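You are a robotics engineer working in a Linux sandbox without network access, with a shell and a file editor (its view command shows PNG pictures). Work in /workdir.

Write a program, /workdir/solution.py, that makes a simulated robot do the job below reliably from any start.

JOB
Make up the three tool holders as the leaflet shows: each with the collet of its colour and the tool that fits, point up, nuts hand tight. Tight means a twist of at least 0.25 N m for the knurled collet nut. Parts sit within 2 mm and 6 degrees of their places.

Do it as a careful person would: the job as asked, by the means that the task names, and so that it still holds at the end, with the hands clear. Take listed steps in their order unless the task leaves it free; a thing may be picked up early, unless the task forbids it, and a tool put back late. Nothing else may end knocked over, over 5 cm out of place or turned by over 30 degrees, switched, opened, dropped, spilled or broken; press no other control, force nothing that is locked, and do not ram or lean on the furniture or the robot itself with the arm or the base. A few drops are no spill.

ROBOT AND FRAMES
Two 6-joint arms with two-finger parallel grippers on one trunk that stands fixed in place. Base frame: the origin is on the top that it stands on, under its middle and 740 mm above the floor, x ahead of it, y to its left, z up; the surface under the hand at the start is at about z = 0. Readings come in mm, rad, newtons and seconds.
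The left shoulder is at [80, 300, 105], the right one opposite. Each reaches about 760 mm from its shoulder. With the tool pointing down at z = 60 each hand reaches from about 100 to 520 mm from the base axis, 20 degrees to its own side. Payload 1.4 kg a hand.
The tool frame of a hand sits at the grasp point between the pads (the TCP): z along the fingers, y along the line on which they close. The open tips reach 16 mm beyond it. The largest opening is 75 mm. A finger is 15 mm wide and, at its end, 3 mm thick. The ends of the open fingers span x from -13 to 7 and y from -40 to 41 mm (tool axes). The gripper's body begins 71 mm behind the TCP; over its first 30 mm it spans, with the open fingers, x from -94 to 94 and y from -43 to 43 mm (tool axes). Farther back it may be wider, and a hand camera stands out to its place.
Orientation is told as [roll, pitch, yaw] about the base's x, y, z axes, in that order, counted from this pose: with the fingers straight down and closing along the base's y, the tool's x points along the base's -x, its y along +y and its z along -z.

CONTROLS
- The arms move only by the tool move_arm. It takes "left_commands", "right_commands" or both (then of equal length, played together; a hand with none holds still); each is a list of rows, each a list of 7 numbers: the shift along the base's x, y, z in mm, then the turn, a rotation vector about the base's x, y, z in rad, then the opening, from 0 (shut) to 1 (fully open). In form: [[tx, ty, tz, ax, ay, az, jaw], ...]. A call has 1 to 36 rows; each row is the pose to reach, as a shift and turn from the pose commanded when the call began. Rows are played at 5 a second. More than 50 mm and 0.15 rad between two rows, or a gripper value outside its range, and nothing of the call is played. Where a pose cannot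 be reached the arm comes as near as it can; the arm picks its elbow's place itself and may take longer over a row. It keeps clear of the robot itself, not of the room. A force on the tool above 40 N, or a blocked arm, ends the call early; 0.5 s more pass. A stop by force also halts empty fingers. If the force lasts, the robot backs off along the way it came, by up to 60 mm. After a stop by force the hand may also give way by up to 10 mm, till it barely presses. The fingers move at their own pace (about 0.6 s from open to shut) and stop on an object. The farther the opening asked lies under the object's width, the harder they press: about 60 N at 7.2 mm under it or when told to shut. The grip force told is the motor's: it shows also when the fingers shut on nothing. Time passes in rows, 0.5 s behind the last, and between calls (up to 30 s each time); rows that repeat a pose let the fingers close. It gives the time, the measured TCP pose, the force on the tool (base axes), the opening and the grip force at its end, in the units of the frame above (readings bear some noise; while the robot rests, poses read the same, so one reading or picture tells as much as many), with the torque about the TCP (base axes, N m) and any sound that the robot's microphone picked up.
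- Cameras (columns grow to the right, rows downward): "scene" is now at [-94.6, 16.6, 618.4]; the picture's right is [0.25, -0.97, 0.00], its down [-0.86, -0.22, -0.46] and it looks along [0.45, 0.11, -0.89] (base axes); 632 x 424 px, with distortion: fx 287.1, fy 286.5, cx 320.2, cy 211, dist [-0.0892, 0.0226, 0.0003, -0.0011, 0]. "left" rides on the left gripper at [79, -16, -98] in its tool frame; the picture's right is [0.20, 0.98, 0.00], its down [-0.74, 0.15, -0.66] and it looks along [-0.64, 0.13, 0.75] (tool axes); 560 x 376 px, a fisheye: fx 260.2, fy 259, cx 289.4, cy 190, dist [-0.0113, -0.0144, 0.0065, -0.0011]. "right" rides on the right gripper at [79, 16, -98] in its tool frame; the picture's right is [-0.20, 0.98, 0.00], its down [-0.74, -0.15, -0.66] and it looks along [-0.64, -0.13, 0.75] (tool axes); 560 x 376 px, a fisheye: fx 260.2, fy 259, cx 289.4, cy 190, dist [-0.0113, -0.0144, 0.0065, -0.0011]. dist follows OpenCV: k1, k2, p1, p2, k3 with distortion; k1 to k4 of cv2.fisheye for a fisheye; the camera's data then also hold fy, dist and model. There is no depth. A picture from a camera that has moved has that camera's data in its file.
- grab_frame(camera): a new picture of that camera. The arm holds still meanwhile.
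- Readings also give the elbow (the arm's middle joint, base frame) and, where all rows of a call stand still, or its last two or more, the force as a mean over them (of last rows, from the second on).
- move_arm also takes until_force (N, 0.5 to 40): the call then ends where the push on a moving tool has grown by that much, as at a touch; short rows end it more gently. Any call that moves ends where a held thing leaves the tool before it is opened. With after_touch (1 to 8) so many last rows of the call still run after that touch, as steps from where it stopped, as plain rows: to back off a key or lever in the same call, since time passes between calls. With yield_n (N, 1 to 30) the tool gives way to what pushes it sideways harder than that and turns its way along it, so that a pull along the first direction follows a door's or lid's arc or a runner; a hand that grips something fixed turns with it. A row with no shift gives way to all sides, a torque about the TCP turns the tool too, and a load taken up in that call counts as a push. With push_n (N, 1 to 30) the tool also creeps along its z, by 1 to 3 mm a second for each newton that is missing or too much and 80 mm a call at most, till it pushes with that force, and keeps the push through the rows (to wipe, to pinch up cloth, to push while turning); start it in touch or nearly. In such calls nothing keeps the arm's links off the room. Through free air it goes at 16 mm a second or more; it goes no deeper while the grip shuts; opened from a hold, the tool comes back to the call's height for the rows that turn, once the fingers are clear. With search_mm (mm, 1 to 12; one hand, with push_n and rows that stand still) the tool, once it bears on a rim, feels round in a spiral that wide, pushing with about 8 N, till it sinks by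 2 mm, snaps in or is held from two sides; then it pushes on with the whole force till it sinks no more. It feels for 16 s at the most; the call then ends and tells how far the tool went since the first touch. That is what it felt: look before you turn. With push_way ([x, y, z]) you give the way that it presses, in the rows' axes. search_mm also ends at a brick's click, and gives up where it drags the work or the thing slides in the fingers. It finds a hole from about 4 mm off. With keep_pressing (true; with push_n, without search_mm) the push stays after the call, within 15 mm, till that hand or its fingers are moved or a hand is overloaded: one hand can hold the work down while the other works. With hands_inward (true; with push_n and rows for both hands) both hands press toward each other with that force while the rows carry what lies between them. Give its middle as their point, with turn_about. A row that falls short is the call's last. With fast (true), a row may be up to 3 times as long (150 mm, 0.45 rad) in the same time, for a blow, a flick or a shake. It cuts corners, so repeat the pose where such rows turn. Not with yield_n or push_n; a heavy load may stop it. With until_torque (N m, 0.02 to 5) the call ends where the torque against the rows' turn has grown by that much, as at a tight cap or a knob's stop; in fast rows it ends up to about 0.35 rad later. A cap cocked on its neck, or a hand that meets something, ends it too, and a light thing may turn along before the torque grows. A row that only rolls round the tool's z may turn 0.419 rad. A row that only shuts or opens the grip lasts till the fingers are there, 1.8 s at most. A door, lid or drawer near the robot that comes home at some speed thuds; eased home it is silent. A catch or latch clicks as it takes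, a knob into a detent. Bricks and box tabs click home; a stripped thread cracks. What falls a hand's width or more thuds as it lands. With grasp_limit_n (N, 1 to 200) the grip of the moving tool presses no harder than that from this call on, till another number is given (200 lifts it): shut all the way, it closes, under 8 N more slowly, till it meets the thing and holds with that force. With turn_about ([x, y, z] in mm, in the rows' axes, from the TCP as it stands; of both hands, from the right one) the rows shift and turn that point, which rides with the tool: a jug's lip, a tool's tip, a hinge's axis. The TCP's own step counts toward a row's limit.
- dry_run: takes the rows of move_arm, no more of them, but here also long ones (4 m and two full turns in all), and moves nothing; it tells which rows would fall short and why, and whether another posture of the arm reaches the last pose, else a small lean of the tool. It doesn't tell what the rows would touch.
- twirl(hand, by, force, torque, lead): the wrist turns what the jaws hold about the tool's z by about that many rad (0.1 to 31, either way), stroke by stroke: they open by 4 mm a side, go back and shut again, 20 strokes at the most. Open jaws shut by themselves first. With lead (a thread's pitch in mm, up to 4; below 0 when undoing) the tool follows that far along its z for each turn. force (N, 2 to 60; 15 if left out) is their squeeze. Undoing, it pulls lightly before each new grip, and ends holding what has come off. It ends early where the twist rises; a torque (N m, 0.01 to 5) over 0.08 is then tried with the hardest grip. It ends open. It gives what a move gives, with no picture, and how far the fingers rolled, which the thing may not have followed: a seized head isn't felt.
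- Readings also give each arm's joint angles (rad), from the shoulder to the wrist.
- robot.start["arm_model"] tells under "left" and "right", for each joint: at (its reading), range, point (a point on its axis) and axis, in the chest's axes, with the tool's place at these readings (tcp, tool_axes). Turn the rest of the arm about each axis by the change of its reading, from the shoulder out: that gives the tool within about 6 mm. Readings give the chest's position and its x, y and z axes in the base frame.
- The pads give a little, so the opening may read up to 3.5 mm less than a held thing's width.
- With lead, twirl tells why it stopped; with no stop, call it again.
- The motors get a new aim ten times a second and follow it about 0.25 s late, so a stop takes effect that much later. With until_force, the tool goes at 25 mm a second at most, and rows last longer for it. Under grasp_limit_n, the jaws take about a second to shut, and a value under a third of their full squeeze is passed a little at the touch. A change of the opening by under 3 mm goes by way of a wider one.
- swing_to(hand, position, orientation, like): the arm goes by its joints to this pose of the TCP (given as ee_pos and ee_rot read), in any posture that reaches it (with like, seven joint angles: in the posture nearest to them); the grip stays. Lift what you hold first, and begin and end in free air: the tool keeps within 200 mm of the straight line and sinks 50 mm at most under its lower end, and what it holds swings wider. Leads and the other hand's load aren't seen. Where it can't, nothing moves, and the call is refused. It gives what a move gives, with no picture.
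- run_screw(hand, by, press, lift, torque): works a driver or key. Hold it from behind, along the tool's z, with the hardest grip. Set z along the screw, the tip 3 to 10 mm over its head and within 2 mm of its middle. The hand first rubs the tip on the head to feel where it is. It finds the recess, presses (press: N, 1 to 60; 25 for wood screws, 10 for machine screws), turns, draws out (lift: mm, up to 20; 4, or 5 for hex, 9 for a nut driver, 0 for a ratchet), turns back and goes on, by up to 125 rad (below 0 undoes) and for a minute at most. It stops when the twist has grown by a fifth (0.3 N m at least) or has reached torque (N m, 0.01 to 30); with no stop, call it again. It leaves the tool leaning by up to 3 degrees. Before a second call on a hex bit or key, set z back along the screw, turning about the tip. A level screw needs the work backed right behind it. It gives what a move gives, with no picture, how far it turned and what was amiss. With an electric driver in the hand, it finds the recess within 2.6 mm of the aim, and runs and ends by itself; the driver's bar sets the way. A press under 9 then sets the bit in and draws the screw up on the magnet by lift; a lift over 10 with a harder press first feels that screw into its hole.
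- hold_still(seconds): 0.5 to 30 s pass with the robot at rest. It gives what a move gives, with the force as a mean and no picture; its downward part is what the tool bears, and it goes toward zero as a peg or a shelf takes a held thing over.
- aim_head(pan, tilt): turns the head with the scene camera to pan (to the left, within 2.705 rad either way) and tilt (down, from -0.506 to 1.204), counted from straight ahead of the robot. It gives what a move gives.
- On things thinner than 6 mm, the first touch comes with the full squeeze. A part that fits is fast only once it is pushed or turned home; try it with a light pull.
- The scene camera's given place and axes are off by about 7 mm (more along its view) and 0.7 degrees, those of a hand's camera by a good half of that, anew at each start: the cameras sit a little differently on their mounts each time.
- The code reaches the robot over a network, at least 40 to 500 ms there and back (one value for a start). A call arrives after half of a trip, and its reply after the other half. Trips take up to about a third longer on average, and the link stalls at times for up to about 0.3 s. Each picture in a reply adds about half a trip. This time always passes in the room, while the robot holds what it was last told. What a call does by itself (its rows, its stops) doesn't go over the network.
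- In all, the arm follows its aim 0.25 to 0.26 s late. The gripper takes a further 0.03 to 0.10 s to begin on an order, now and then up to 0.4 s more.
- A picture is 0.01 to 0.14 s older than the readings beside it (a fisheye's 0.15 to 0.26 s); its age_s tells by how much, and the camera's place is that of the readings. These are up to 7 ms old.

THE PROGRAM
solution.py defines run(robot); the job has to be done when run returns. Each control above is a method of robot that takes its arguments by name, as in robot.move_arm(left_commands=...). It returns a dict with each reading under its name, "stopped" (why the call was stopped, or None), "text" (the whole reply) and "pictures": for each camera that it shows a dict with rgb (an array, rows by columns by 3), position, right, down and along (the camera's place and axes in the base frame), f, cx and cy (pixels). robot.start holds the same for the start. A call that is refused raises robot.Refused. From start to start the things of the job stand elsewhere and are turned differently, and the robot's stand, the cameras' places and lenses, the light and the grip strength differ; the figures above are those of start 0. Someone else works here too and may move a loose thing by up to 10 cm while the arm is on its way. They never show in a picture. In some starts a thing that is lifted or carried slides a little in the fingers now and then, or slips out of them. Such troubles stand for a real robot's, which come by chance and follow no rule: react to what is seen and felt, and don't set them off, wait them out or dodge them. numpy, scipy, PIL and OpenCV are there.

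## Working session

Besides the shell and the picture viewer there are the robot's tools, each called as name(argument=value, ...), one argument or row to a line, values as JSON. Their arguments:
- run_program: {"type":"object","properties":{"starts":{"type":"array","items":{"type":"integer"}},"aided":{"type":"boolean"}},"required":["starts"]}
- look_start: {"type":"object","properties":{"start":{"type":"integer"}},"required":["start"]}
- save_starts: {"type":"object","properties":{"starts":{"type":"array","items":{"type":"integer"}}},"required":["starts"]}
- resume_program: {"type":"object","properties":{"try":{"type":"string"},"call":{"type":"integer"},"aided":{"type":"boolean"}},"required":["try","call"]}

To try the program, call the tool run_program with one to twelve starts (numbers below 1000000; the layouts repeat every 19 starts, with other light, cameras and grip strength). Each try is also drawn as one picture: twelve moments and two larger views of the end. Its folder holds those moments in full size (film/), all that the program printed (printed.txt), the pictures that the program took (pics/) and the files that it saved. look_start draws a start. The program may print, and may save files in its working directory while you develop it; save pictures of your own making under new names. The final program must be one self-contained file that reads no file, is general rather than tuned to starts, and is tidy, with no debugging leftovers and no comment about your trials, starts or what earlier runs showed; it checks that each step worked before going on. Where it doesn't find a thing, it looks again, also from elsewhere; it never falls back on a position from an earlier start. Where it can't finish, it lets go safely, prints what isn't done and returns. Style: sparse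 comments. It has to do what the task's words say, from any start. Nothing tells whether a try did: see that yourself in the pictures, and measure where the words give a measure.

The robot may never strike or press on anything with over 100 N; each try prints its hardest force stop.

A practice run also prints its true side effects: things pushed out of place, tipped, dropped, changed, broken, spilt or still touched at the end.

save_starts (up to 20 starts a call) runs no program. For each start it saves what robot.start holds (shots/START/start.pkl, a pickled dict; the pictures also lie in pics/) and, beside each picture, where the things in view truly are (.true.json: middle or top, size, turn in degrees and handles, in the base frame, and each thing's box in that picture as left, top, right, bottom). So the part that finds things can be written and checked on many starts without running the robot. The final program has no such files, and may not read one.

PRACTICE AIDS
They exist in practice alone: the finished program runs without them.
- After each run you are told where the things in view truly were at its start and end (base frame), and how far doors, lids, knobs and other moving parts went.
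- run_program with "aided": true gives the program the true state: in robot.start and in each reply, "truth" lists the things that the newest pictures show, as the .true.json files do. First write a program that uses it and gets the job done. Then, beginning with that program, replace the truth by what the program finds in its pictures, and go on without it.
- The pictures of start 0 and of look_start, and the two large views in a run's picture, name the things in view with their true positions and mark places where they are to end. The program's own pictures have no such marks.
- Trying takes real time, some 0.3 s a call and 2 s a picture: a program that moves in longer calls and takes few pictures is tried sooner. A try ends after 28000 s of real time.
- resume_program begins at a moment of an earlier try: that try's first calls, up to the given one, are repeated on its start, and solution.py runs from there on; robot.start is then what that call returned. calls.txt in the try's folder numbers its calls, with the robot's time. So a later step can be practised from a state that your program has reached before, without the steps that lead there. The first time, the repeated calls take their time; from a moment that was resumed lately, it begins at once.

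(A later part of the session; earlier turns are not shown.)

View /workdir/v/m.png

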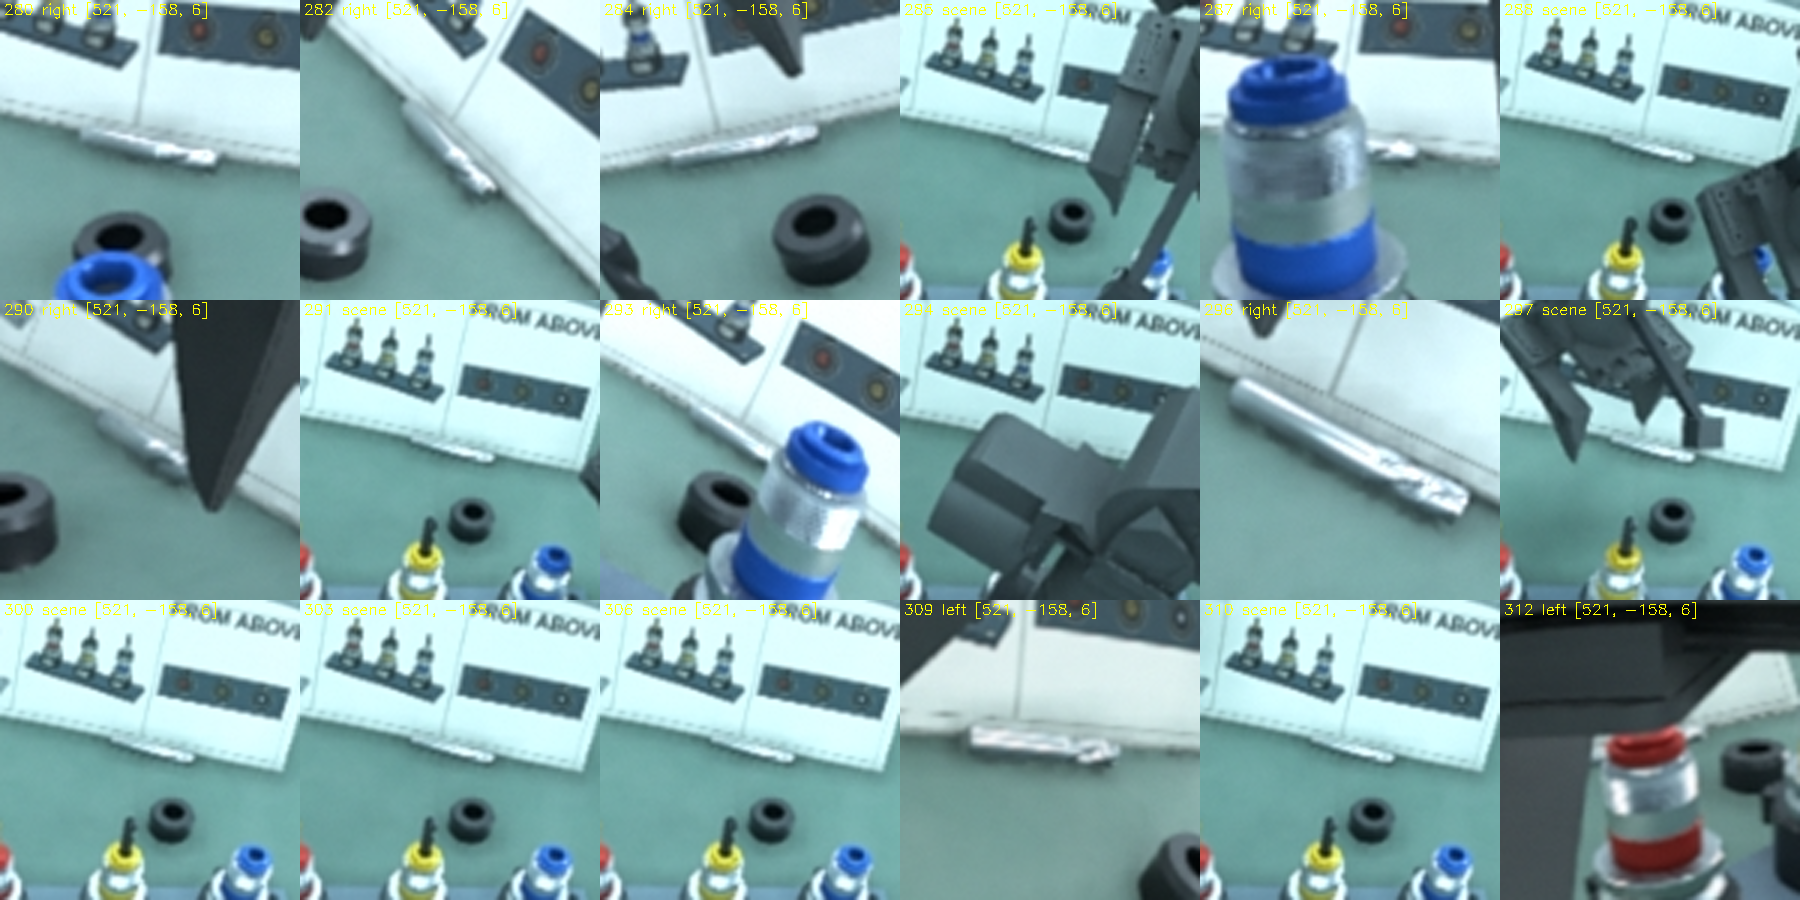

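```bash
cd /workdir; wc -l src/*; cat src/a_base.py src/b_vision.py src/c_models.py
```

```text
   85 src/a_base.py
  329 src/b_vision.py
   92 src/c_models.py
  119 src/d_chain.py
  135 src/e_arm.py
  291 src/f_scene.py
  132 src/g_plan.py
  106 src/h_rig.py
  363 src/i_job.py
 1652 total
"""Makes up three collet holders: collets first, then tools, then nuts, hand tight."""
from functools import cache, cached_property
from itertools import combinations, compress, permutations, product

import cv2
import numpy as np
from scipy.ndimage import maximum_filter
from scipy.optimize import linear_sum_assignment
from scipy.spatial.transform import Rotation

UP = np.array([0., 0., 1.])
DOWN = np.diag([-1., 1., -1.])
HANDS = ('left', 'right')
COLOURS = ('red', 'yellow', 'blue')


def unit(v):
    v = np.asarray(v, float)
    return v / (np.linalg.norm(v, axis=-1, keepdims=True) + 1e-12)


def norm(v):
    return np.linalg.norm(v, axis=-1)


def rot(v):
    return cv2.Rodrigues(np.array(v, float))[0]


def rotvec(R):
    return Rotation.from_matrix(R).as_rotvec()


def angle(a, b):
    return float(np.arccos(np.clip(unit(a) @ unit(b), -1, 1)))


def swing(a, b):
    """Rotation vector that takes direction a to direction b."""
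    return unit(np.cross(a, b)) * angle(a, b)


def wrap(a):
    return (a + np.pi) % (2 * np.pi) - np.pi


def heading(a):
    return np.array([np.cos(a), np.sin(a), 0.])


class Pose:
    def __init__(self, p=(0, 0, 0), R=np.eye(3)):
        self.p, self.R = np.array(p, float), np.array(R, float)

    def __call__(self, X):
        return np.asarray(X, float) @ self.R.T + self.p

    def __matmul__(self, other):
        return Pose(self(other.p), self.R @ other.R)

    @property
    def z(self):
        return self.R[:, 2]

    def inv(self):
        return Pose(-self.p @ self.R, self.R.T)

    def local(self, X):
        return (np.asarray(X, float) - self.p) @ self.R

    def moved(self, shift=(0, 0, 0), turn=(0, 0, 0), about=None):
        R = rot(turn)
        about = self.p if about is None else about
        return Pose(about + R @ (self.p - about) + shift, R @ self.R)

    def to(self, other):
        return other.p - self.p, rotvec(other.R @ self.R.T)


def axis_pose(p, axis):
    axis = unit(axis)
    side = unit(np.cross(axis, (1, 0, 0) if abs(axis[0]) < .8 else (0, 1, 0)))
    return Pose(p, np.array([np.cross(side, axis), side, axis]).T)


class Picture:
    """A camera frame with its lens; `given` is the camera pose that came with it."""

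    def __init__(self, data):
        self.rgb = np.asarray(data['rgb'], np.float32)
        u, _, vt = np.linalg.svd(np.array([data['right'], data['down'], data['along']], float).T)
        self.given = self.pose = Pose(data['position'], u @ vt)
        self.f = np.array([data['f'], data.get('fy', data['f'])])
        self.c = np.array([data['cx'], data['cy']])
        self.k = np.r_[data.get('dist', ()), np.zeros(5)]
        self.fisheye = data.get('model') == 'fisheye'
        h, w = self.rgb.shape[:2]
        self.free = np.zeros((h, w), np.uint8)
        self.free[2:-2, 2:-2] = 1
        if self.fisheye:
            v, u = np.mgrid[:h, :w]
            self.free[np.hypot(u - self.c[0], v - self.c[1]) > 1.05 * self.f[0]] = 0
        self.tone = np.sqrt(self.rgb + 6)

    def lens(self, X):
        k = self.k
        if self.fisheye:
            r = np.hypot(X[..., 0], X[..., 1]) + 1e-9
            t = np.arctan2(r, X[..., 2])
            s = np.minimum(t, 1.5) ** 2
            d = t * (1 + s * (k[0] + s * (k[1] + s * (k[2] + s * k[3]))))
            return X[..., :2] * (d / r)[..., None] * self.f + self.c
        z = np.maximum(X[..., 2], 1.)
        x, y = X[..., 0] / z, X[..., 1] / z
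        s = np.minimum(x * x + y * y, 4.)
        g = 1 + s * (k[0] + s * (k[1] + s * k[4]))
        return np.stack([x * g + 2 * k[2] * x * y + k[3] * (s + 2 * x * x),
                         y * g + 2 * k[3] * x * y + k[2] * (s + 2 * y * y)], -1) * self.f + self.c

    def project(self, X):
        return self.lens(self.pose.local(X))

    def rays(self, uv):
        """Directions in the camera's own axes."""
        uv = np.asarray(uv, float)
        m = (uv - self.c) / self.f
        for _ in range(8):
            if self.fisheye:
                t = norm(m)[..., None]
                X = np.concatenate([unit(m) * np.sin(t), np.cos(t)], -1)
            else:
                X = np.concatenate([m, np.ones_like(m[..., :1])], -1)
            m = m + (uv - self.lens(100 * X)) / self.f
        return unit(X)

    def on_plane(self, uv, z):
        d = self.rays(uv) @ self.pose.R.T
        return self.pose.p + d * ((z - self.pose.p[2]) / np.minimum(d[..., 2:], -1e-3))

    def shows(self, uv):
        return sample(self.free, uv, cv2.INTER_NEAREST) > 0

    @cached_property
    def slopes(self):
        tone = cv2.GaussianBlur(self.tone, (0, 0), 1.1)
        return [cv2.Sobel(tone, cv2.CV_32F, *d) / 4 * self.free[..., None] for d in ((1, 0), (0, 1))]

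    @cached_property
    def tints(self):
        """Maps from 0 to 1 of the colours that matter, all measured against the bench top."""
        uv = self.project(grid(self.pose.p + (350 * np.eye(3)[0] if not self.fisheye else 0), 300, 12))
        log = np.log(self.rgb + 8)
        bench = sample(log, uv)[self.shows(uv)]
        log = log - np.median(bench if len(bench) > 50 else log[self.free > 0], 0)
        light, warm, cool = log.mean(2), log[..., 0] - log[..., 1], log[..., 2] - log[..., 1]
        dull = ramp(warm, .55, .42) * ramp(np.abs(cool), .3, .2)
        return dict(red=ramp(warm, .45, .7) * ramp(cool, -.35, -.2),
                    yellow=ramp(cool, -.22, -.42) * ramp(warm, .1, .2) * ramp(warm, .9, .7),
                    blue=ramp(cool, .26, .38) * ramp(warm, .12, 0),
                    pale=ramp(light + 2 * warm, .35, .65) * ramp(light, -.1, .1) * dull,
                    dark=ramp(3 * (warm + cool) - .8 * light, .42, .68) * ramp(light, .3, .15) * dull,
                    bench=ramp(np.abs(warm) + np.abs(cool), .16, .08) * ramp(np.abs(light + .15), .75, .55))


def ramp(x, zero, one):
    return np.clip((x - zero) / (one - zero), 0, 1)


def grid(centre, half, step):
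    x, y = (np.arange(-h, h + 1e-6, step) for h in np.broadcast_to(half, 2))
    return np.stack(np.meshgrid(x + centre[0], y + centre[1], [0.]), -1)[:, :, 0]


def fill(mask, uv, value=1):
    hull = cv2.convexHull(np.round(8 * np.clip(uv.reshape(-1, 2), -3000, 3000)).astype(np.int32))
    return cv2.fillConvexPoly(mask, hull, value, shift=3)


def grown(mask, by):
    return cv2.dilate(mask.astype(np.uint8), cv2.getStructuringElement(cv2.MORPH_ELLIPSE, (2 * by + 1,) * 2)) > 0


def sample(image, uv, how=cv2.INTER_LINEAR):
    uv = np.asarray(uv)
    flat = np.clip(uv.reshape(-1, 2), -9, 9000).astype(np.float32)
    n = len(flat)
    grid = np.zeros((n // 512 + 1, 512, 2), np.float32)
    grid.reshape(-1, 2)[:n] = flat
    out = cv2.remap(image, grid, None, how, borderMode=cv2.BORDER_REPLICATE)
    return out.reshape(-1, *image.shape[2:])[:n].reshape(uv.shape[:-1] + image.shape[2:])


class Edges:
    """Points on a model's edges, with their tangents and the number of the edge."""

    def __init__(self, X, T, tag=0):
        self.X = np.asarray(X, float).reshape(-1, 3)
        self.T = np.broadcast_to(T, self.X.shape)
        self.tag = np.broadcast_to(tag, len(self.X))

    def __len__(self):
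        return len(self.X)

    def __getitem__(self, keep):
        return Edges(self.X[keep], self.T[keep], self.tag[keep])

    def placed(self, pose):
        return Edges(pose(self.X), self.T @ pose.R.T, self.tag)

    @staticmethod
    def join(parts):
        parts = [Edges([], UP), *parts]
        return Edges(*(np.concatenate([getattr(e, a) for e in parts]) for a in ('X', 'T', 'tag')))

    @staticmethod
    def line(a, b, step, tag=0):
        a, b = np.array(a, float), np.array(b, float)
        n = max(1, int(norm(b - a) / step))
        return Edges(a + (b - a) * (np.arange(n)[:, None] + .5) / n, unit(b - a), tag)

    @staticmethod
    def circle(centre, r, step, tag=0):
        t = np.linspace(0, 2 * np.pi, max(8, int(2 * np.pi * r / step)), endpoint=False)
        c, s = np.cos(t), np.sin(t)
        return Edges(np.c_[r * c, r * s, 0 * t] + centre, np.c_[-s, c, 0 * t], tag)


class Lathe:
    """A turned part: its (radius, height) profile, and the circles and flanks that show as edges."""

    def __init__(self, profile, circles, flanks):
        self.profile, self.circles, self.flanks = np.array(profile, float), circles, flanks
        self.radius, self.height = self.profile.max(0)
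        pairs = np.c_[self.profile[:-1], self.profile[1:]]
        self.cones = pairs[pairs[:, 3] > pairs[:, 1]]

    def edges(self, pose, eye, pixels=2.5):
        e = pose.local(eye)
        step = pixels * norm(e - UP * self.height / 2) / 260
        parts = [Edges.circle(UP * z, r, step, i) for i, (r, z) in enumerate(self.circles)]
        for i, (r0, z0, r1, z1) in enumerate(self.flanks, len(parts)):
            c = (r0 - (r1 - r0) / (z1 - z0) * (z0 - e[2])) / (norm(e[:2]) + 1e-6)
            for side in (-1, 1) if abs(c) < 1 else ():
                out = heading(np.arctan2(e[1], e[0]) + side * np.arccos(c))
                parts.append(Edges.line(*[r0 * out + z0 * UP, r1 * out + z1 * UP][::side], step, i))
        edges = Edges.join(parts).placed(pose)
        return edges[~self.hides(pose, eye, edges.X)]

    def hides(self, pose, eye, X, grow=-.35):
        X = pose.local(X)
        D = pose.local(eye) - X
        r0, z0, r1, z1 = self.cones.T[:, :, None]
        slope = (r1 - r0) / (z1 - z0)
        dz = np.where(np.abs(D[:, 2]) < 1e-6, 1e-6, D[:, 2])
        ta, tb = (z0 - grow - X[:, 2]) / dz, (z1 + grow - X[:, 2]) / dz
        lo, hi = np.maximum(np.minimum(ta, tb), 0), np.minimum(np.maximum(ta, tb), 1)
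        r, dr = r0 + slope * (X[:, 2] - z0) + grow, slope * dz
        a = (D[:, :2] ** 2).sum(1) - dr ** 2
        b = (D[:, :2] * X[:, :2]).sum(1) - r * dr
        c = (X[:, :2] ** 2).sum(1) - r ** 2
        nearest = np.clip(-b / np.maximum(a, 1e-9), lo, hi)
        depth = np.min([(a * t + 2 * b) * t + c for t in (lo, hi, nearest)], 0)
        return ((lo < hi) & (depth < 0)).any(0)

    def distance(self, pose, X):
        X = pose.local(X)
        r0, z0, r1, z1 = self.cones.T[:, :, None]
        out, over = norm(X[:, :2]) - np.maximum(r0, r1), np.maximum(z0 - X[:, 2], X[:, 2] - z1)
        return (np.hypot(np.maximum(out, 0), np.maximum(over, 0)) + np.minimum(np.maximum(out, over), 0)).min(0)

    def pieces(self, above=-1):
        """Convex pieces, each as a cloud of points."""
        ring = Edges.circle(0 * UP, 1, .35).X
        return [np.r_[ring * r0 + UP * z0, ring * r1 + UP * z1] for r0, z0, r1, z1 in self.cones if z0 >= above]


class Prism:
    """A convex (x, z) section, counter-clockwise, drawn out to both sides along y."""

    def __init__(self, section, half, holes=()):
        self.section, self.half, self.holes = np.array(section, float), half, holes
        run = unit(np.roll(self.section, -1, 0) - self.section)
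        self.normals = np.r_[np.c_[run[:, 1], 0 * run[:, 0], -run[:, 0]], [(0, 1, 0), (0, -1, 0)]]
        self.offsets = np.r_[(self.normals[:-2, ::2] * self.section).sum(1), half, half]
        self.radius, self.height = np.hypot(half, np.abs(self.section[:, 0]).max()), self.section[:, 1].max()

    def edges(self, pose, eye):
        step = norm(eye - pose.p) / 90
        ends = [[(x, y, z) for x, z in self.section] for y in (-self.half, self.half)]
        parts = [Edges.line(a, b, step, 0) for a, b in zip(*ends)]
        parts += [Edges.line(end[i], end[i - 1], step, 1) for end in ends for i in range(len(end))]
        parts += [Edges.circle((0, y, self.height), r, .7 * step, 2) for y, r in self.holes]
        edges = Edges.join(parts).placed(pose)
        return edges[~self.hides(pose, eye, edges.X)]

    def hides(self, pose, eye, X, grow=-.35):
        start = pose.local(X) @ self.normals.T - self.offsets - grow
        rate = pose.local(eye) @ self.normals.T - self.offsets - grow - start
        t = -start / np.where(np.abs(rate) < 1e-9, 1e-9, rate)
        return np.where(rate < 0, t, 0).max(1).clip(0) < np.where(rate >= 0, t, 1).min(1).clip(None, 1)

    def distance(self, pose, X):
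        d = pose.local(X) @ self.normals.T - self.offsets
        a, b = d[:, :-2].max(1), d[:, -2:].max(1)
        return np.hypot(np.maximum(a, 0), np.maximum(b, 0)) + np.minimum(np.maximum(a, b), 0)

    def pieces(self):
        cuts = np.linspace(-self.half, self.half, 7)
        return [np.array([(x, y, z) for x, z in self.section for y in pair]) for pair in zip(cuts, cuts[1:])]


def box(width, length, height, holes=()):
    x = width / 2
    return Prism([(-x, 0), (x, 0), (x, height), (-x, height)], length / 2, holes)


def screen(pic, edges):
    """Pixels and normals of edges that are given in the camera's axes."""
    uv = pic.lens(edges.X)
    t = unit(pic.lens(edges.X + .2 * edges.T) - uv)
    return uv, np.c_[t[:, 1], -t[:, 0]]


def contrast(pic, uv, normal, offsets):
    """Change of tone across an edge at each offset along its normal."""
    along = np.c_[-normal[:, 1], normal[:, 0]]
    at = uv[:, None] + normal[:, None] * offsets[None, :, None]
    total = 0
    for side in (-.7, .7):
        base = at + side * along[:, None]
        total = total + sample(pic.tone, base + .6 * normal[:, None]) - sample(pic.tone, base - .6 * normal[:, None])
    return total / 2


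def strength(change):
    grey = change @ np.float32([.3, .55, .15])
    return np.sqrt(grey ** 2 + .7 * ((change - grey[..., None]) ** 2).sum(-1))


def snap(pic, uv, normal, reach):
    """Offset of the likeliest image edge along each normal, and the trust in it."""
    offsets = np.arange(-int(2 * reach) - 1, int(2 * reach) + 2) * .5
    s = strength(contrast(pic, uv, normal, offsets))
    peak = (s[:, 1:-1] >= s[:, :-2]) & (s[:, 1:-1] > s[:, 2:])
    merit = peak * np.minimum(s[:, 1:-1], 1.5 + .2 * s[:, 1:-1]) * np.exp(-(offsets[1:-1] / reach) ** 2)
    i, j = np.arange(len(uv)), merit.argmax(1) + 1
    a, b, c = s[i, j - 1], s[i, j], s[i, j + 1]
    found = offsets[j] + np.clip(.25 * (c - a) / np.maximum(2 * b - a - c, 1e-6), -.25, .25)
    return found, np.clip((b - .15) / .6, 0, 1) * peak.any(1)


class Fit:
    """Slides a model onto a picture's edges.

    `place(x)` gives the model's pose in the camera's axes for parameters x that are scaled to
    a prior of 0 +- 1; `outline(x)` gives its visible edges in the model's own axes.
    """

    def __init__(self, pic, place, outline, x, reaches):
        self.x = x = np.array(x, float)
        self.score, self.count, self.info = 0., 0, np.zeros((len(x), len(x)))
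        self.edges, self.hits = Edges.join([]), np.zeros(0)
        for reach in reaches:
            edges = outline(x)
            uv, normal = screen(pic, edges.placed(place(x)))
            keep = pic.shows(uv)
            if keep.sum() < 12:
                return
            edges, uv, normal = edges[keep], uv[keep], normal[keep]
            miss, trust = snap(pic, uv, normal, reach)
            J = np.array([((pic.lens(place(x + d)(edges.X)) - uv) * normal).sum(1)
                          for d in 1e-3 * np.eye(len(x))]).T / 1e-3
            step = np.zeros(len(x))
            for spread in (reach, reach / 2, reach / 3.5, reach / 3.5):
                w = trust / (1 + ((miss - J @ step) / spread) ** 2) ** 2
                self.info = J.T @ (J * w[:, None])
                step = np.linalg.solve(self.info + np.eye(len(x)), J.T @ (w * miss) - x)
            self.x = x = x + step
        self.edges, self.miss, self.trust = edges, miss - J @ step, trust
        self.hits = trust * np.exp(-(self.miss / .8) ** 2)
        self.score, self.count = self.hits.mean(), self.hits.sum()

    def share(self, *tags):
        """The score of some of the edges alone."""
        chosen = np.isin(self.edges.tag, tags)
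        return self.hits[chosen].sum() / (chosen.sum() + 1)


def seeds(pic, place, edges, n, most):
    """Parameters within the prior that lay the edges well on the picture, by a coarse search."""
    uv, normal = screen(pic, edges.placed(place(np.zeros(n))))
    keep = np.flatnonzero(pic.shows(uv))
    keep = keep[::len(keep) // 200 + 1]
    if len(keep) < 12:
        return [np.zeros(n)]
    X, uv, normal = edges.X[keep], uv[keep], normal[keep].astype(np.float32)
    J = np.array([pic.lens(place(d)(X)) - uv for d in 1e-3 * np.eye(n)]) / 1e-3
    ways, pixels, _ = np.linalg.svd((J * normal).sum(-1) / np.sqrt(len(X)), full_matrices=False)
    counts = np.minimum(2.2 * pixels[:3], (22, 22, 7)).astype(int)
    steps = np.stack(np.meshgrid(*(np.arange(-c, c + 1) * 2.5 / (c + .5) for c in counts)), -1)
    x = steps @ ways[:, :3].T
    at = uv + np.tensordot(x, J, 1)
    (sx, sy), nx, ny = (sample(slope, at) for slope in pic.slopes), normal[:, :1], normal[:, 1:]
    merit = np.clip(strength(sx * nx + sy * ny) - 1.5 * strength(sy * nx - sx * ny), 0, .8).sum(-1)
    merit = merit * (1 - .01 * norm(steps) ** 2)
    top = (merit == maximum_filter(merit, 3)) & (merit >= .75 * merit.max())
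    return list(x[top][np.argsort(-merit[top])[:most]])


def best_fit(pic, place, outline, n, most=3, reaches=(3, 2.5, 2, 1.5, 1.5)):
    starts = seeds(pic, place, outline(np.zeros(n)), n, most)
    return max((Fit(pic, place, outline, x, reaches) for x in starts), key=lambda fit: fit.count - .5 * fit.x @ fit.x)


HOLDER = Lathe([(28.7, 12), (28.7, 43), (23, 45), (23, 49.5), (19, 53), (19, 55), (23, 58.7), (23, 63.7),
                (15.8, 63.7), (15.8, 99), (15, 100.1)],
               [(15, 100.1), (12.4, 100.1), (15.8, 86.8), (15.8, 76.9), (15.8, 63.7), (23, 63.7), (23, 58.7),
                (23, 49.5), (28.7, 43), (28.7, 12)],
               [(15.8, 64, 15.8, 99), (28.7, 13, 28.7, 42)])
NUT = Lathe([(20.8, 0), (20.8, 17.7), (18.6, 22)], [(20.8, 1.2), (21, 17.7), (18.6, 22), (10.1, 22), (16.3, 0)],
            [(20.7, 1, 20.7, 17)])
SHANKS = dict(red=(4., 66.), yellow=(5., 74.), blue=(6., 83.))
COLLETS = {c: Lathe([(9.3, 0), (12.1, 23), (12.8, 24.5), (12.8, 30), (10.4, 30), (10.4, 34)],
                    [(9.2, .8), (12.6, 25.8), (12.8, 30), (10.3, 33.8), (r + .4, 34)],
                    [(12.7, 25, 12.7, 30), (9.6, 1, 12, 23)])
           for c, (r, _) in SHANKS.items()}


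def tool_shape(r, h, pointed):
    tip = (.3, h) if pointed else (r, h)
    neck = h - 4.3 if pointed else h - .3
    return Lathe([(r - .9, 0), (r, 1.3), (r, neck), tip], [(r - .9, 0), tip][:2 - pointed],
                 [(r, neck, *tip)] * pointed + [(r, 1.3, r, 12), (r, 12, r, 46), (r - .2, 46, r - .2, neck)])


TOOLS = {c: tool_shape(r - .45, h, c == 'yellow') for c, (r, h) in SHANKS.items()}
# Heights of a part's lower end: where it meets the opening that takes it, and where it comes to rest.
MOUTHS = dict(collet=100., tool=111., nut=100.)
SEATS = dict(collet=77., tool=77., nut=95.)
NUT_HOME, THREAD_LEAD = 89., 1.5 / (2 * np.pi)
PLATE = box(80, 320, 12)
LUG = box(16, 18, 42)
COLLET_BLOCK = box(55.5, 169.5, 18, [(y, 12) for y in (-56, 0, 56)])
TOOL_BLOCK = box(55.5, 169.5, 26)
TOOL_SLOTS = [np.array([0., y, 4.]) for y in (-56, 0, 56)]
LEAFLET = Prism([(0, 0), (193, 0), (141, 265)], 210)
POST_FOOT = Lathe([(58, 0), (58, 15), (44, 15), (44, 50)], [], [])
POST = Lathe([(34, 0), (34, 330)], [], [])
ARM_FOOT = Lathe([(52, 0), (52, 150)], [], [])
ARM_PLATE = box(84, 204, 3)
# Sections of a finger in the tool frame: z, near x, far x, inner y, outer y.
FINGER = np.array([(16, 7.2, -4.7, 0, 2.8), (-9.7, 7.1, -26.1, .7, 7.4), (-20, 7.4, -36.1, 1.6, 11.2),
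                   (-35, 7.4, -48.3, 2.2, 17.5), (-48, 6.8, -62, 3, 23.4), (-55, 6.8, -75, 3, 24),
                   (-68, 6.8, -75, 3, 24)])


def finger_corners(gap):
    z, near, far, inner, outer = FINGER.T
    return np.array([np.stack([np.c_[x, side * (y + gap / 2), z] for x, y in
                               ((near, inner), (near, outer), (far, outer), (far, inner))], 1) for side in (-1, 1)])


def gripper_mask(pic, mount, gap):
    mask = np.zeros_like(pic.free)
    for uv in pic.lens(mount.local(finger_corners(gap))):
        for i in range(len(uv) - 1):
            fill(mask, uv[i:i + 2])
    for y in np.linspace(-1, .75, 8) * (gap / 2 + 26):
        body = [(x, y + dy, z) for x in (8, -95) for dy in (0, gap / 8 + 7) for z in (-59, -130)]
        fill(mask, pic.lens(mount.local(body)))
    return mask


def finger_edges(pic, mount, gap):
    parts = []
    for c in finger_corners(gap):
        parts += [Edges.line(c[i, j], c[i + 1, j], 1.5) for j, n in ((0, 1), (1, 4), (3, 2)) for i in range(n)]
        parts += [Edges.line(c[0, 0], c[0, 3], 1), Edges.line(c[0, 0], c[0, 1], .4)[2:-2]]
    edges = Edges.join(parts)
    uv, normal = screen(pic, edges.placed(mount.inv()))
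    mask = gripper_mask(pic, mount, gap)
    return edges[sample(mask, uv + 2 * normal, cv2.INTER_NEAREST) != sample(mask, uv - 2 * normal, cv2.INTER_NEAREST)]


def holder_poses(fixture):
    return [fixture @ Pose((0, y, 0)) for y in (100, 0, -100)]


def fixture_edges(fixture, eye):
    step = norm(eye - fixture.p) / 80
    corners = np.array([(1, 1, 1), (-1, 1, 1), (-1, -1, 1), (1, -1, 1)])
    plate = corners * (39.6, 158.8, 12)
    parts = [Edges.line(plate[i], plate[i - 1], step, 20) for i in range(4)]
    parts += [Edges.circle(c, 5.9, .7 * step, 21) for c in corners * (26.9, 146.9, 12.4)]
    parts = [Edges.join(parts).placed(fixture)]
    label = [Edges.line(UP * 18.5 - 28.9 * heading(a), UP * 36.9 - 28.9 * heading(a), .7 * step, 22)
             for a in (-.58, .58)]
    label += [e[e.X[:, 0] < -24.5] for e in (Edges.circle(UP * z, 28.9, .7 * step, 22) for z in (18.5, 36.9))]
    for pose in holder_poses(fixture):
        parts += [HOLDER.edges(pose, eye, 3), Edges.join(label).placed(pose)]
    edges = Edges.join(parts)
    for pose in holder_poses(fixture):
        edges = edges[~HOLDER.hides(pose, eye, edges.X)]
    return edges
```

```bash
cd /workdir; cat src/d_chain.py src/e_arm.py
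```

```text
CAMERA_BALLS = 4


@cache
def hand_balls(gap, camera_y):
    balls = []
    for z in (14.5, 8, 1, -7, -16, -26, -37, -48, -60):
        near, far, inner, outer = (np.interp(-z, -FINGER[:, 0], FINGER[:, i]) for i in (1, 2, 3, 4))
        r = (outer - inner) / 2
        for x in np.linspace(near - r, far + r, int((near - far) / (r + 4)) + 1):
            balls += [(x, side * (gap / 2 + inner + r), z, 1.25 * r) for side in (-1, 1)]
    wide = max(gap / 2 + 10, 30)
    balls += [(x, y, -82, 25) for x in (-10, -33, -56, -78) for y in np.linspace(-wide, wide, 5)]
    balls += [(-44, 0, -125, 42), (-84, 0, -166, 46), (80, camera_y, -100, 24)]
    balls += [(x, camera_y, z, 14) for x, z in ((55, -113), (35, -122), (15, -131))]
    return np.array(balls, float)


class Chain:
    """An arm's geometry, and a running estimate of how the real hand differs from its readings.

    Joints: yaw, shoulder, elbow, wrist pitch, wrist side, roll.
    Errors: six joint zeros, shift and tilt of the base, sag of four joints, the camera's mount.
    """

    SPREAD = np.r_[np.radians([1, 1, 1, 3, 3, 3]), 14, 14, 8, np.radians([.3, .6, .2, .2, .25, .2]),
                   3, 3, 3, np.radians([.35] * 3)]
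    LEVERS = np.array([400, 400, 350, 220, 170, 90])
    PLAY = np.radians([.15, .06, .06, .1, .12, .15])

    def __init__(self, model, chest):
        used = [0, 1, 3, 4, 5, 6]
        point, axis = np.array(model['point'])[used] + chest, np.array(model['axis'])[used]
        tool = Pose(np.array(model['tcp']) + chest, Rotation.from_matrix(np.array(model['tool_axes']).T).as_matrix())
        wrist = point[5] + axis[5] * ((point[4] - point[5]) @ axis[5])
        self.base = np.r_[point[0, :2], point[1, 2]]
        self.wrist = tool.local(wrist)
        self.links = norm(np.diff([self.base, *point[1:4], wrist], axis=0))
        out = unit((wrist - self.base) * (1, 1, 0))
        sign = np.sign((axis * [UP, *[np.cross(UP, out)] * 3, out, -tool.z]).sum(1))
        spans = np.array(model['range'])[used] - np.array(model['at'])[used, None]
        self.limits = np.sort(self.joints(tool)[:, None] + sign[:, None] * spans)
        self.error = np.zeros(21)
        self.error[13:15] = np.radians([.5, .3])
        self.info = np.diag(self.SPREAD ** -2.)
        self.given_mount, self.trim = None, Pose()

    def joints(self, pose):
        offset, upper, fore, hand = self.links
        w = pose(self.wrist) - self.base
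        yaw = np.arctan2(w[1], w[0])
        R = rot(-yaw * UP) @ pose.R @ DOWN
        pitch, side, roll = np.arctan2(R[0, 2], R[2, 2]), -np.arcsin(np.clip(R[1, 2], -1, 1)), np.arctan2(*R[1, :2])
        r, z = np.hypot(w[0], w[1]) - offset + hand * np.sin(pitch), w[2] + hand * np.cos(pitch)
        elbow = np.arccos(np.clip((r * r + z * z - upper ** 2 - fore ** 2) / (2 * upper * fore), -1, 1))
        shoulder = np.arctan2(r, z) - np.arctan2(fore * np.sin(elbow), upper + fore * np.cos(elbow))
        return np.array([yaw, shoulder, elbow, pitch + np.pi / 2 - shoulder - elbow, side, roll])

    def skeleton(self, q):
        """Shoulder, elbow, wrist pitch joint and wrist centre."""
        lean = np.array([np.pi / 2, q[1], q[1] + q[2], q[1] + q[2] + q[3] + np.pi / 2])
        steps = self.links[:, None] * (np.sin(lean)[:, None] * heading(q[0]) + np.cos(lean)[:, None] * UP)
        return self.base + np.cumsum(steps, 0)

    def pose(self, q):
        R = rot(q[0] * UP) @ rot((0, q[1] + q[2] + q[3] - np.pi / 2, 0)) @ rot((q[4], 0, 0)) @ rot(q[5] * UP) @ DOWN
        return Pose(self.skeleton(q)[3] - R @ self.wrist, R)

    def bias(self, q, error):
        weight = self.pose(q)((-35, 0, -100))
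        arms = weight - self.skeleton(q)
        levers = np.r_[arms[:3] @ heading(q[0]), -arms[3] @ heading(q[0] + np.pi / 2)] / 100
        return error[:6] + np.r_[0, error[11:15] * (levers - (3, 2.5, 0, 0)), 0]

    def footing(self, error):
        return self.trim @ Pose().moved(error[6:9], (*error[9:11], 0), self.base)

    def mount(self, error=None):
        error = self.error if error is None else error
        return self.given_mount.moved(error[15:18], error[18:21])

    def real(self, q, error=None):
        error = self.error if error is None else error
        return self.footing(error) @ self.pose(q + self.bias(q, error))

    def solve(self, real):
        """Motor angles that bring the real hand to a pose."""
        q = self.joints(self.footing(self.error).inv() @ real)
        return q - self.bias(q - self.error[:6], self.error)

    def slack(self, q):
        """How far the joints stay from their ends, and the elbow from being stretched."""
        return min((q - self.limits[:, 0]).min(), (self.limits[:, 1] - q).min(), (q[2] - .3) / 2)

    def body(self, q, gap):
        """Balls that cover the hand and the arm, with a margin that grows away from the fingertips."""
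        balls = hand_balls(round(gap), 16 * -np.sign(self.base[1]))
        joints = self.footing(self.error)(self.skeleton(q))
        links = np.concatenate([np.linspace(joints[i], joints[i + 1], n)[1:] for i, n in enumerate((7, 7, 3))])[1:]
        return np.r_[self.real(q)(balls[:, :3]), links], np.r_[balls[:, 3], np.full(len(links), 50)]

    def learn(self, residual, covariance):
        before, weight = self.error, np.linalg.inv(covariance)
        for _ in range(2):
            r = residual(self.error)
            J = np.array([(residual(self.error + d) - r) for d in np.diag(1e-3 * self.SPREAD)]).T / (1e-3 * self.SPREAD)
            info = self.info + J.T @ weight @ J
            self.error = self.error - np.linalg.solve(info, J.T @ weight @ r + self.info @ (self.error - before))
        self.info = info

    def camera_doubt(self, q):
        """Covariances of the camera's pose: from play in the joints, and from the errors' estimate."""
        camera = self.real(q) @ self.mount()
        play = np.array([np.r_[camera.to(self.real(q + d) @ self.mount())] for d in np.diag(self.PLAY)])
        J = np.array([np.r_[camera.to(self.real(q, self.error + d) @ self.mount(self.error + d))]
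                      for d in np.diag(1e-3 * self.SPREAD)]).T / (1e-3 * self.SPREAD)
        return play.T @ play + np.diag([.4] * 3 + [.0015] * 3) ** 2, J @ np.linalg.solve(self.info, J.T)


class Trouble(Exception):
    """A step did not work out and has to be tried again."""


class Arm(Chain):
    """Moves one hand. `aim` is the pose last commanded, in the terms of the readings."""

    OPENING = 75.
    FRICTION = np.array([(-5, -9, -16, -7, -4, -4), (5, 9, 6, 7, 4, 4)]) / 1000
    BACKLASH = np.array([1.5, 0, 0, 0, .5, .7]) / 1000

    def __init__(self, robot, name):
        start = robot.start
        super().__init__(start['arm_model'][name], np.array(start['chest position']))
        self.robot, self.name, self.q = robot, name, np.zeros(6)
        self.note(start)
        self.aim, self.jaw = self.reading, 1.
        self.held, self.hold, self.views, self.shunned = None, None, 0, []
        self.lead, self.rest = self.FRICTION.copy(), self.q

    def note(self, reply):
        self.reply = reply
        get = lambda key: np.array(reply[f'{self.name}_{key}'], float)
        self.reading = Pose(get('ee_pos'), Rotation.from_euler('xyz', get('ee_rot')).as_matrix() @ DOWN)
        self.track(self.reading)
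        self.gap, self.force, self.torque = float(get('finger_gap')), get('wrist_force'), get('ft_torque')

    def track(self, reading):
        motors = self.joints(reading)
        self.q = np.clip(self.q, motors - self.BACKLASH, motors + self.BACKLASH)

    @property
    def tool(self):
        return self.real(self.q)

    @property
    def load(self):
        return self.tool @ self.hold

    def play(self, path, gap=None, **options):
        """Runs through motor angles, one set a row; tells whether the torque asked for ended it."""
        if gap is not None:
            self.jaw = float(np.clip(gap / self.OPENING, 0, 1))
        for i in range(0, len(path), 36):
            poses = [self.pose(q) for q in path[i:i + 36]]
            rows = [np.r_[(*self.aim.to(p), self.jaw)].tolist() for p in poses]
            try:
                self.note(self.robot.move_arm(**{self.name + '_commands': rows}, **options))
            except self.robot.Refused as refusal:
                raise Trouble(f'a move was refused: {refusal}')
            stopped = self.reply['stopped'] or ('out of reach' if 'out of reach' in self.reply['text'] else None)
            self.aim = self.reading if stopped else poses[-1]
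            if self.held:
                self.held.pose = self.load
                if self.gap < self.held.shape.radius:
                    self.held.lose()
                    self.held = None
                    raise Trouble('it slipped out of the fingers')
            if stopped and 'torque' in stopped and 'until_torque' in options:
                return True
            if stopped:
                raise Trouble(stopped)
        return False

    def paced(self, path, step):
        """Rows through the given motor angles, each of which moves the hand by about `step` mm at most."""
        path = np.array([self.joints(self.aim), *path])
        poses = [self.pose(q) for q in path]
        moves = [a.to(b) for a, b in zip(poses, poses[1:])]
        time = np.cumsum([0] + [max(norm(shift) / step, norm(turn) / .12, 1e-6) for shift, turn in moves])
        rows = np.linspace(0, time[-1], int(time[-1]) + 2)[1:]
        return list(np.array([np.interp(rows, time, joint) for joint in path.T]).T)

    def straight(self, start, end, step):
        shift, turn = start.to(end)
        count = int(max(norm(shift) / step, norm(turn) / .1)) + 1
        return [self.solve(start.moved(shift * i / count, turn * i / count)) for i in range(1, count + 1)]

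    def follow(self, path, gap=None, free=True, **options):
        """Plays a path with each joint led on by as much as friction holds it back."""
        command, at = self.joints(self.aim), self.q
        way, rows = np.full(6, -1), []
        for q in path:
            busy = np.abs(q - at) * self.LEVERS > .2
            way, at = np.where(busy, q > at, way), np.where(busy, q, at)
            command = np.where(busy, q + self.lead[way, range(6)], command)
            rows.append(command)
        stopped = self.play(self.paced(rows[:1], 35) + rows[1:], gap, **options)
        if free and not stopped:
            moved = np.flatnonzero(way >= 0)
            self.lead[way[moved], moved] = np.clip(command - self.q, -.05, .05)[moved]
        return stopped

    def go(self, pose, step=12, **options):
        return self.follow(self.straight(self.tool, pose, step), **options)

    def settle(self, pose, within=.4, step=12):
        """Moves until the lower end of what is held, or else the grasp point, is where it should be."""
        point = self.hold.p if self.held else np.zeros(3)
        for attempt in range(9):
            self.go(pose, step)
            if norm((self.tool(point) - pose(point)) * (1, 1, .4)) < within * (1 + attempt / 8):
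                break

    def grip(self, gap, **options):
        self.play([self.joints(self.aim)] * 2, gap, **options)

    def spans(self, part):
        return abs(self.gap + 1.25 - part.width) < (1 if part.kind == 'tool' else 2.8)

    def picture(self):
        pic = Picture(self.robot.grab_frame(camera=self.name)['pictures'][self.name])
        if self.given_mount is None:
            self.given_mount = self.reading.inv() @ pic.given
        self.track(pic.given @ self.given_mount.inv())
        if self.held is None:
            self.find_mount(pic)
        pic.free[grown(gripper_mask(pic, self.mount(), self.gap), 3)] = 0
        pic.pose = self.tool @ self.mount()
        return pic

    def find_mount(self, pic):
        """Reads the camera's place on the hand from where the fingers show."""
        known = np.linalg.inv(self.info)[16, 16] < .5 ** 2
        start, scale = self.error[15:], self.SPREAD[15:]
        mount = lambda x: self.given_mount.moved(*(start + x * scale).reshape(2, 3))
        edges = finger_edges(pic, self.mount(), self.gap)
        view, outline = lambda x: mount(x).inv(), lambda x: edges
        fit = (Fit(pic, view, outline, np.zeros(6), (3, 2, 1.5)) if known else
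               best_fit(pic, view, outline, 6, 5, (6, 5, 4, 3, 2, 1.5)))
        if fit.score > .6:
            covariance = np.linalg.inv(fit.info / 2 + .01 * np.eye(6)) + .1 ** 2 * np.eye(6)
            self.learn(lambda error: (error[15:] - start) / scale - fit.x, covariance)
```

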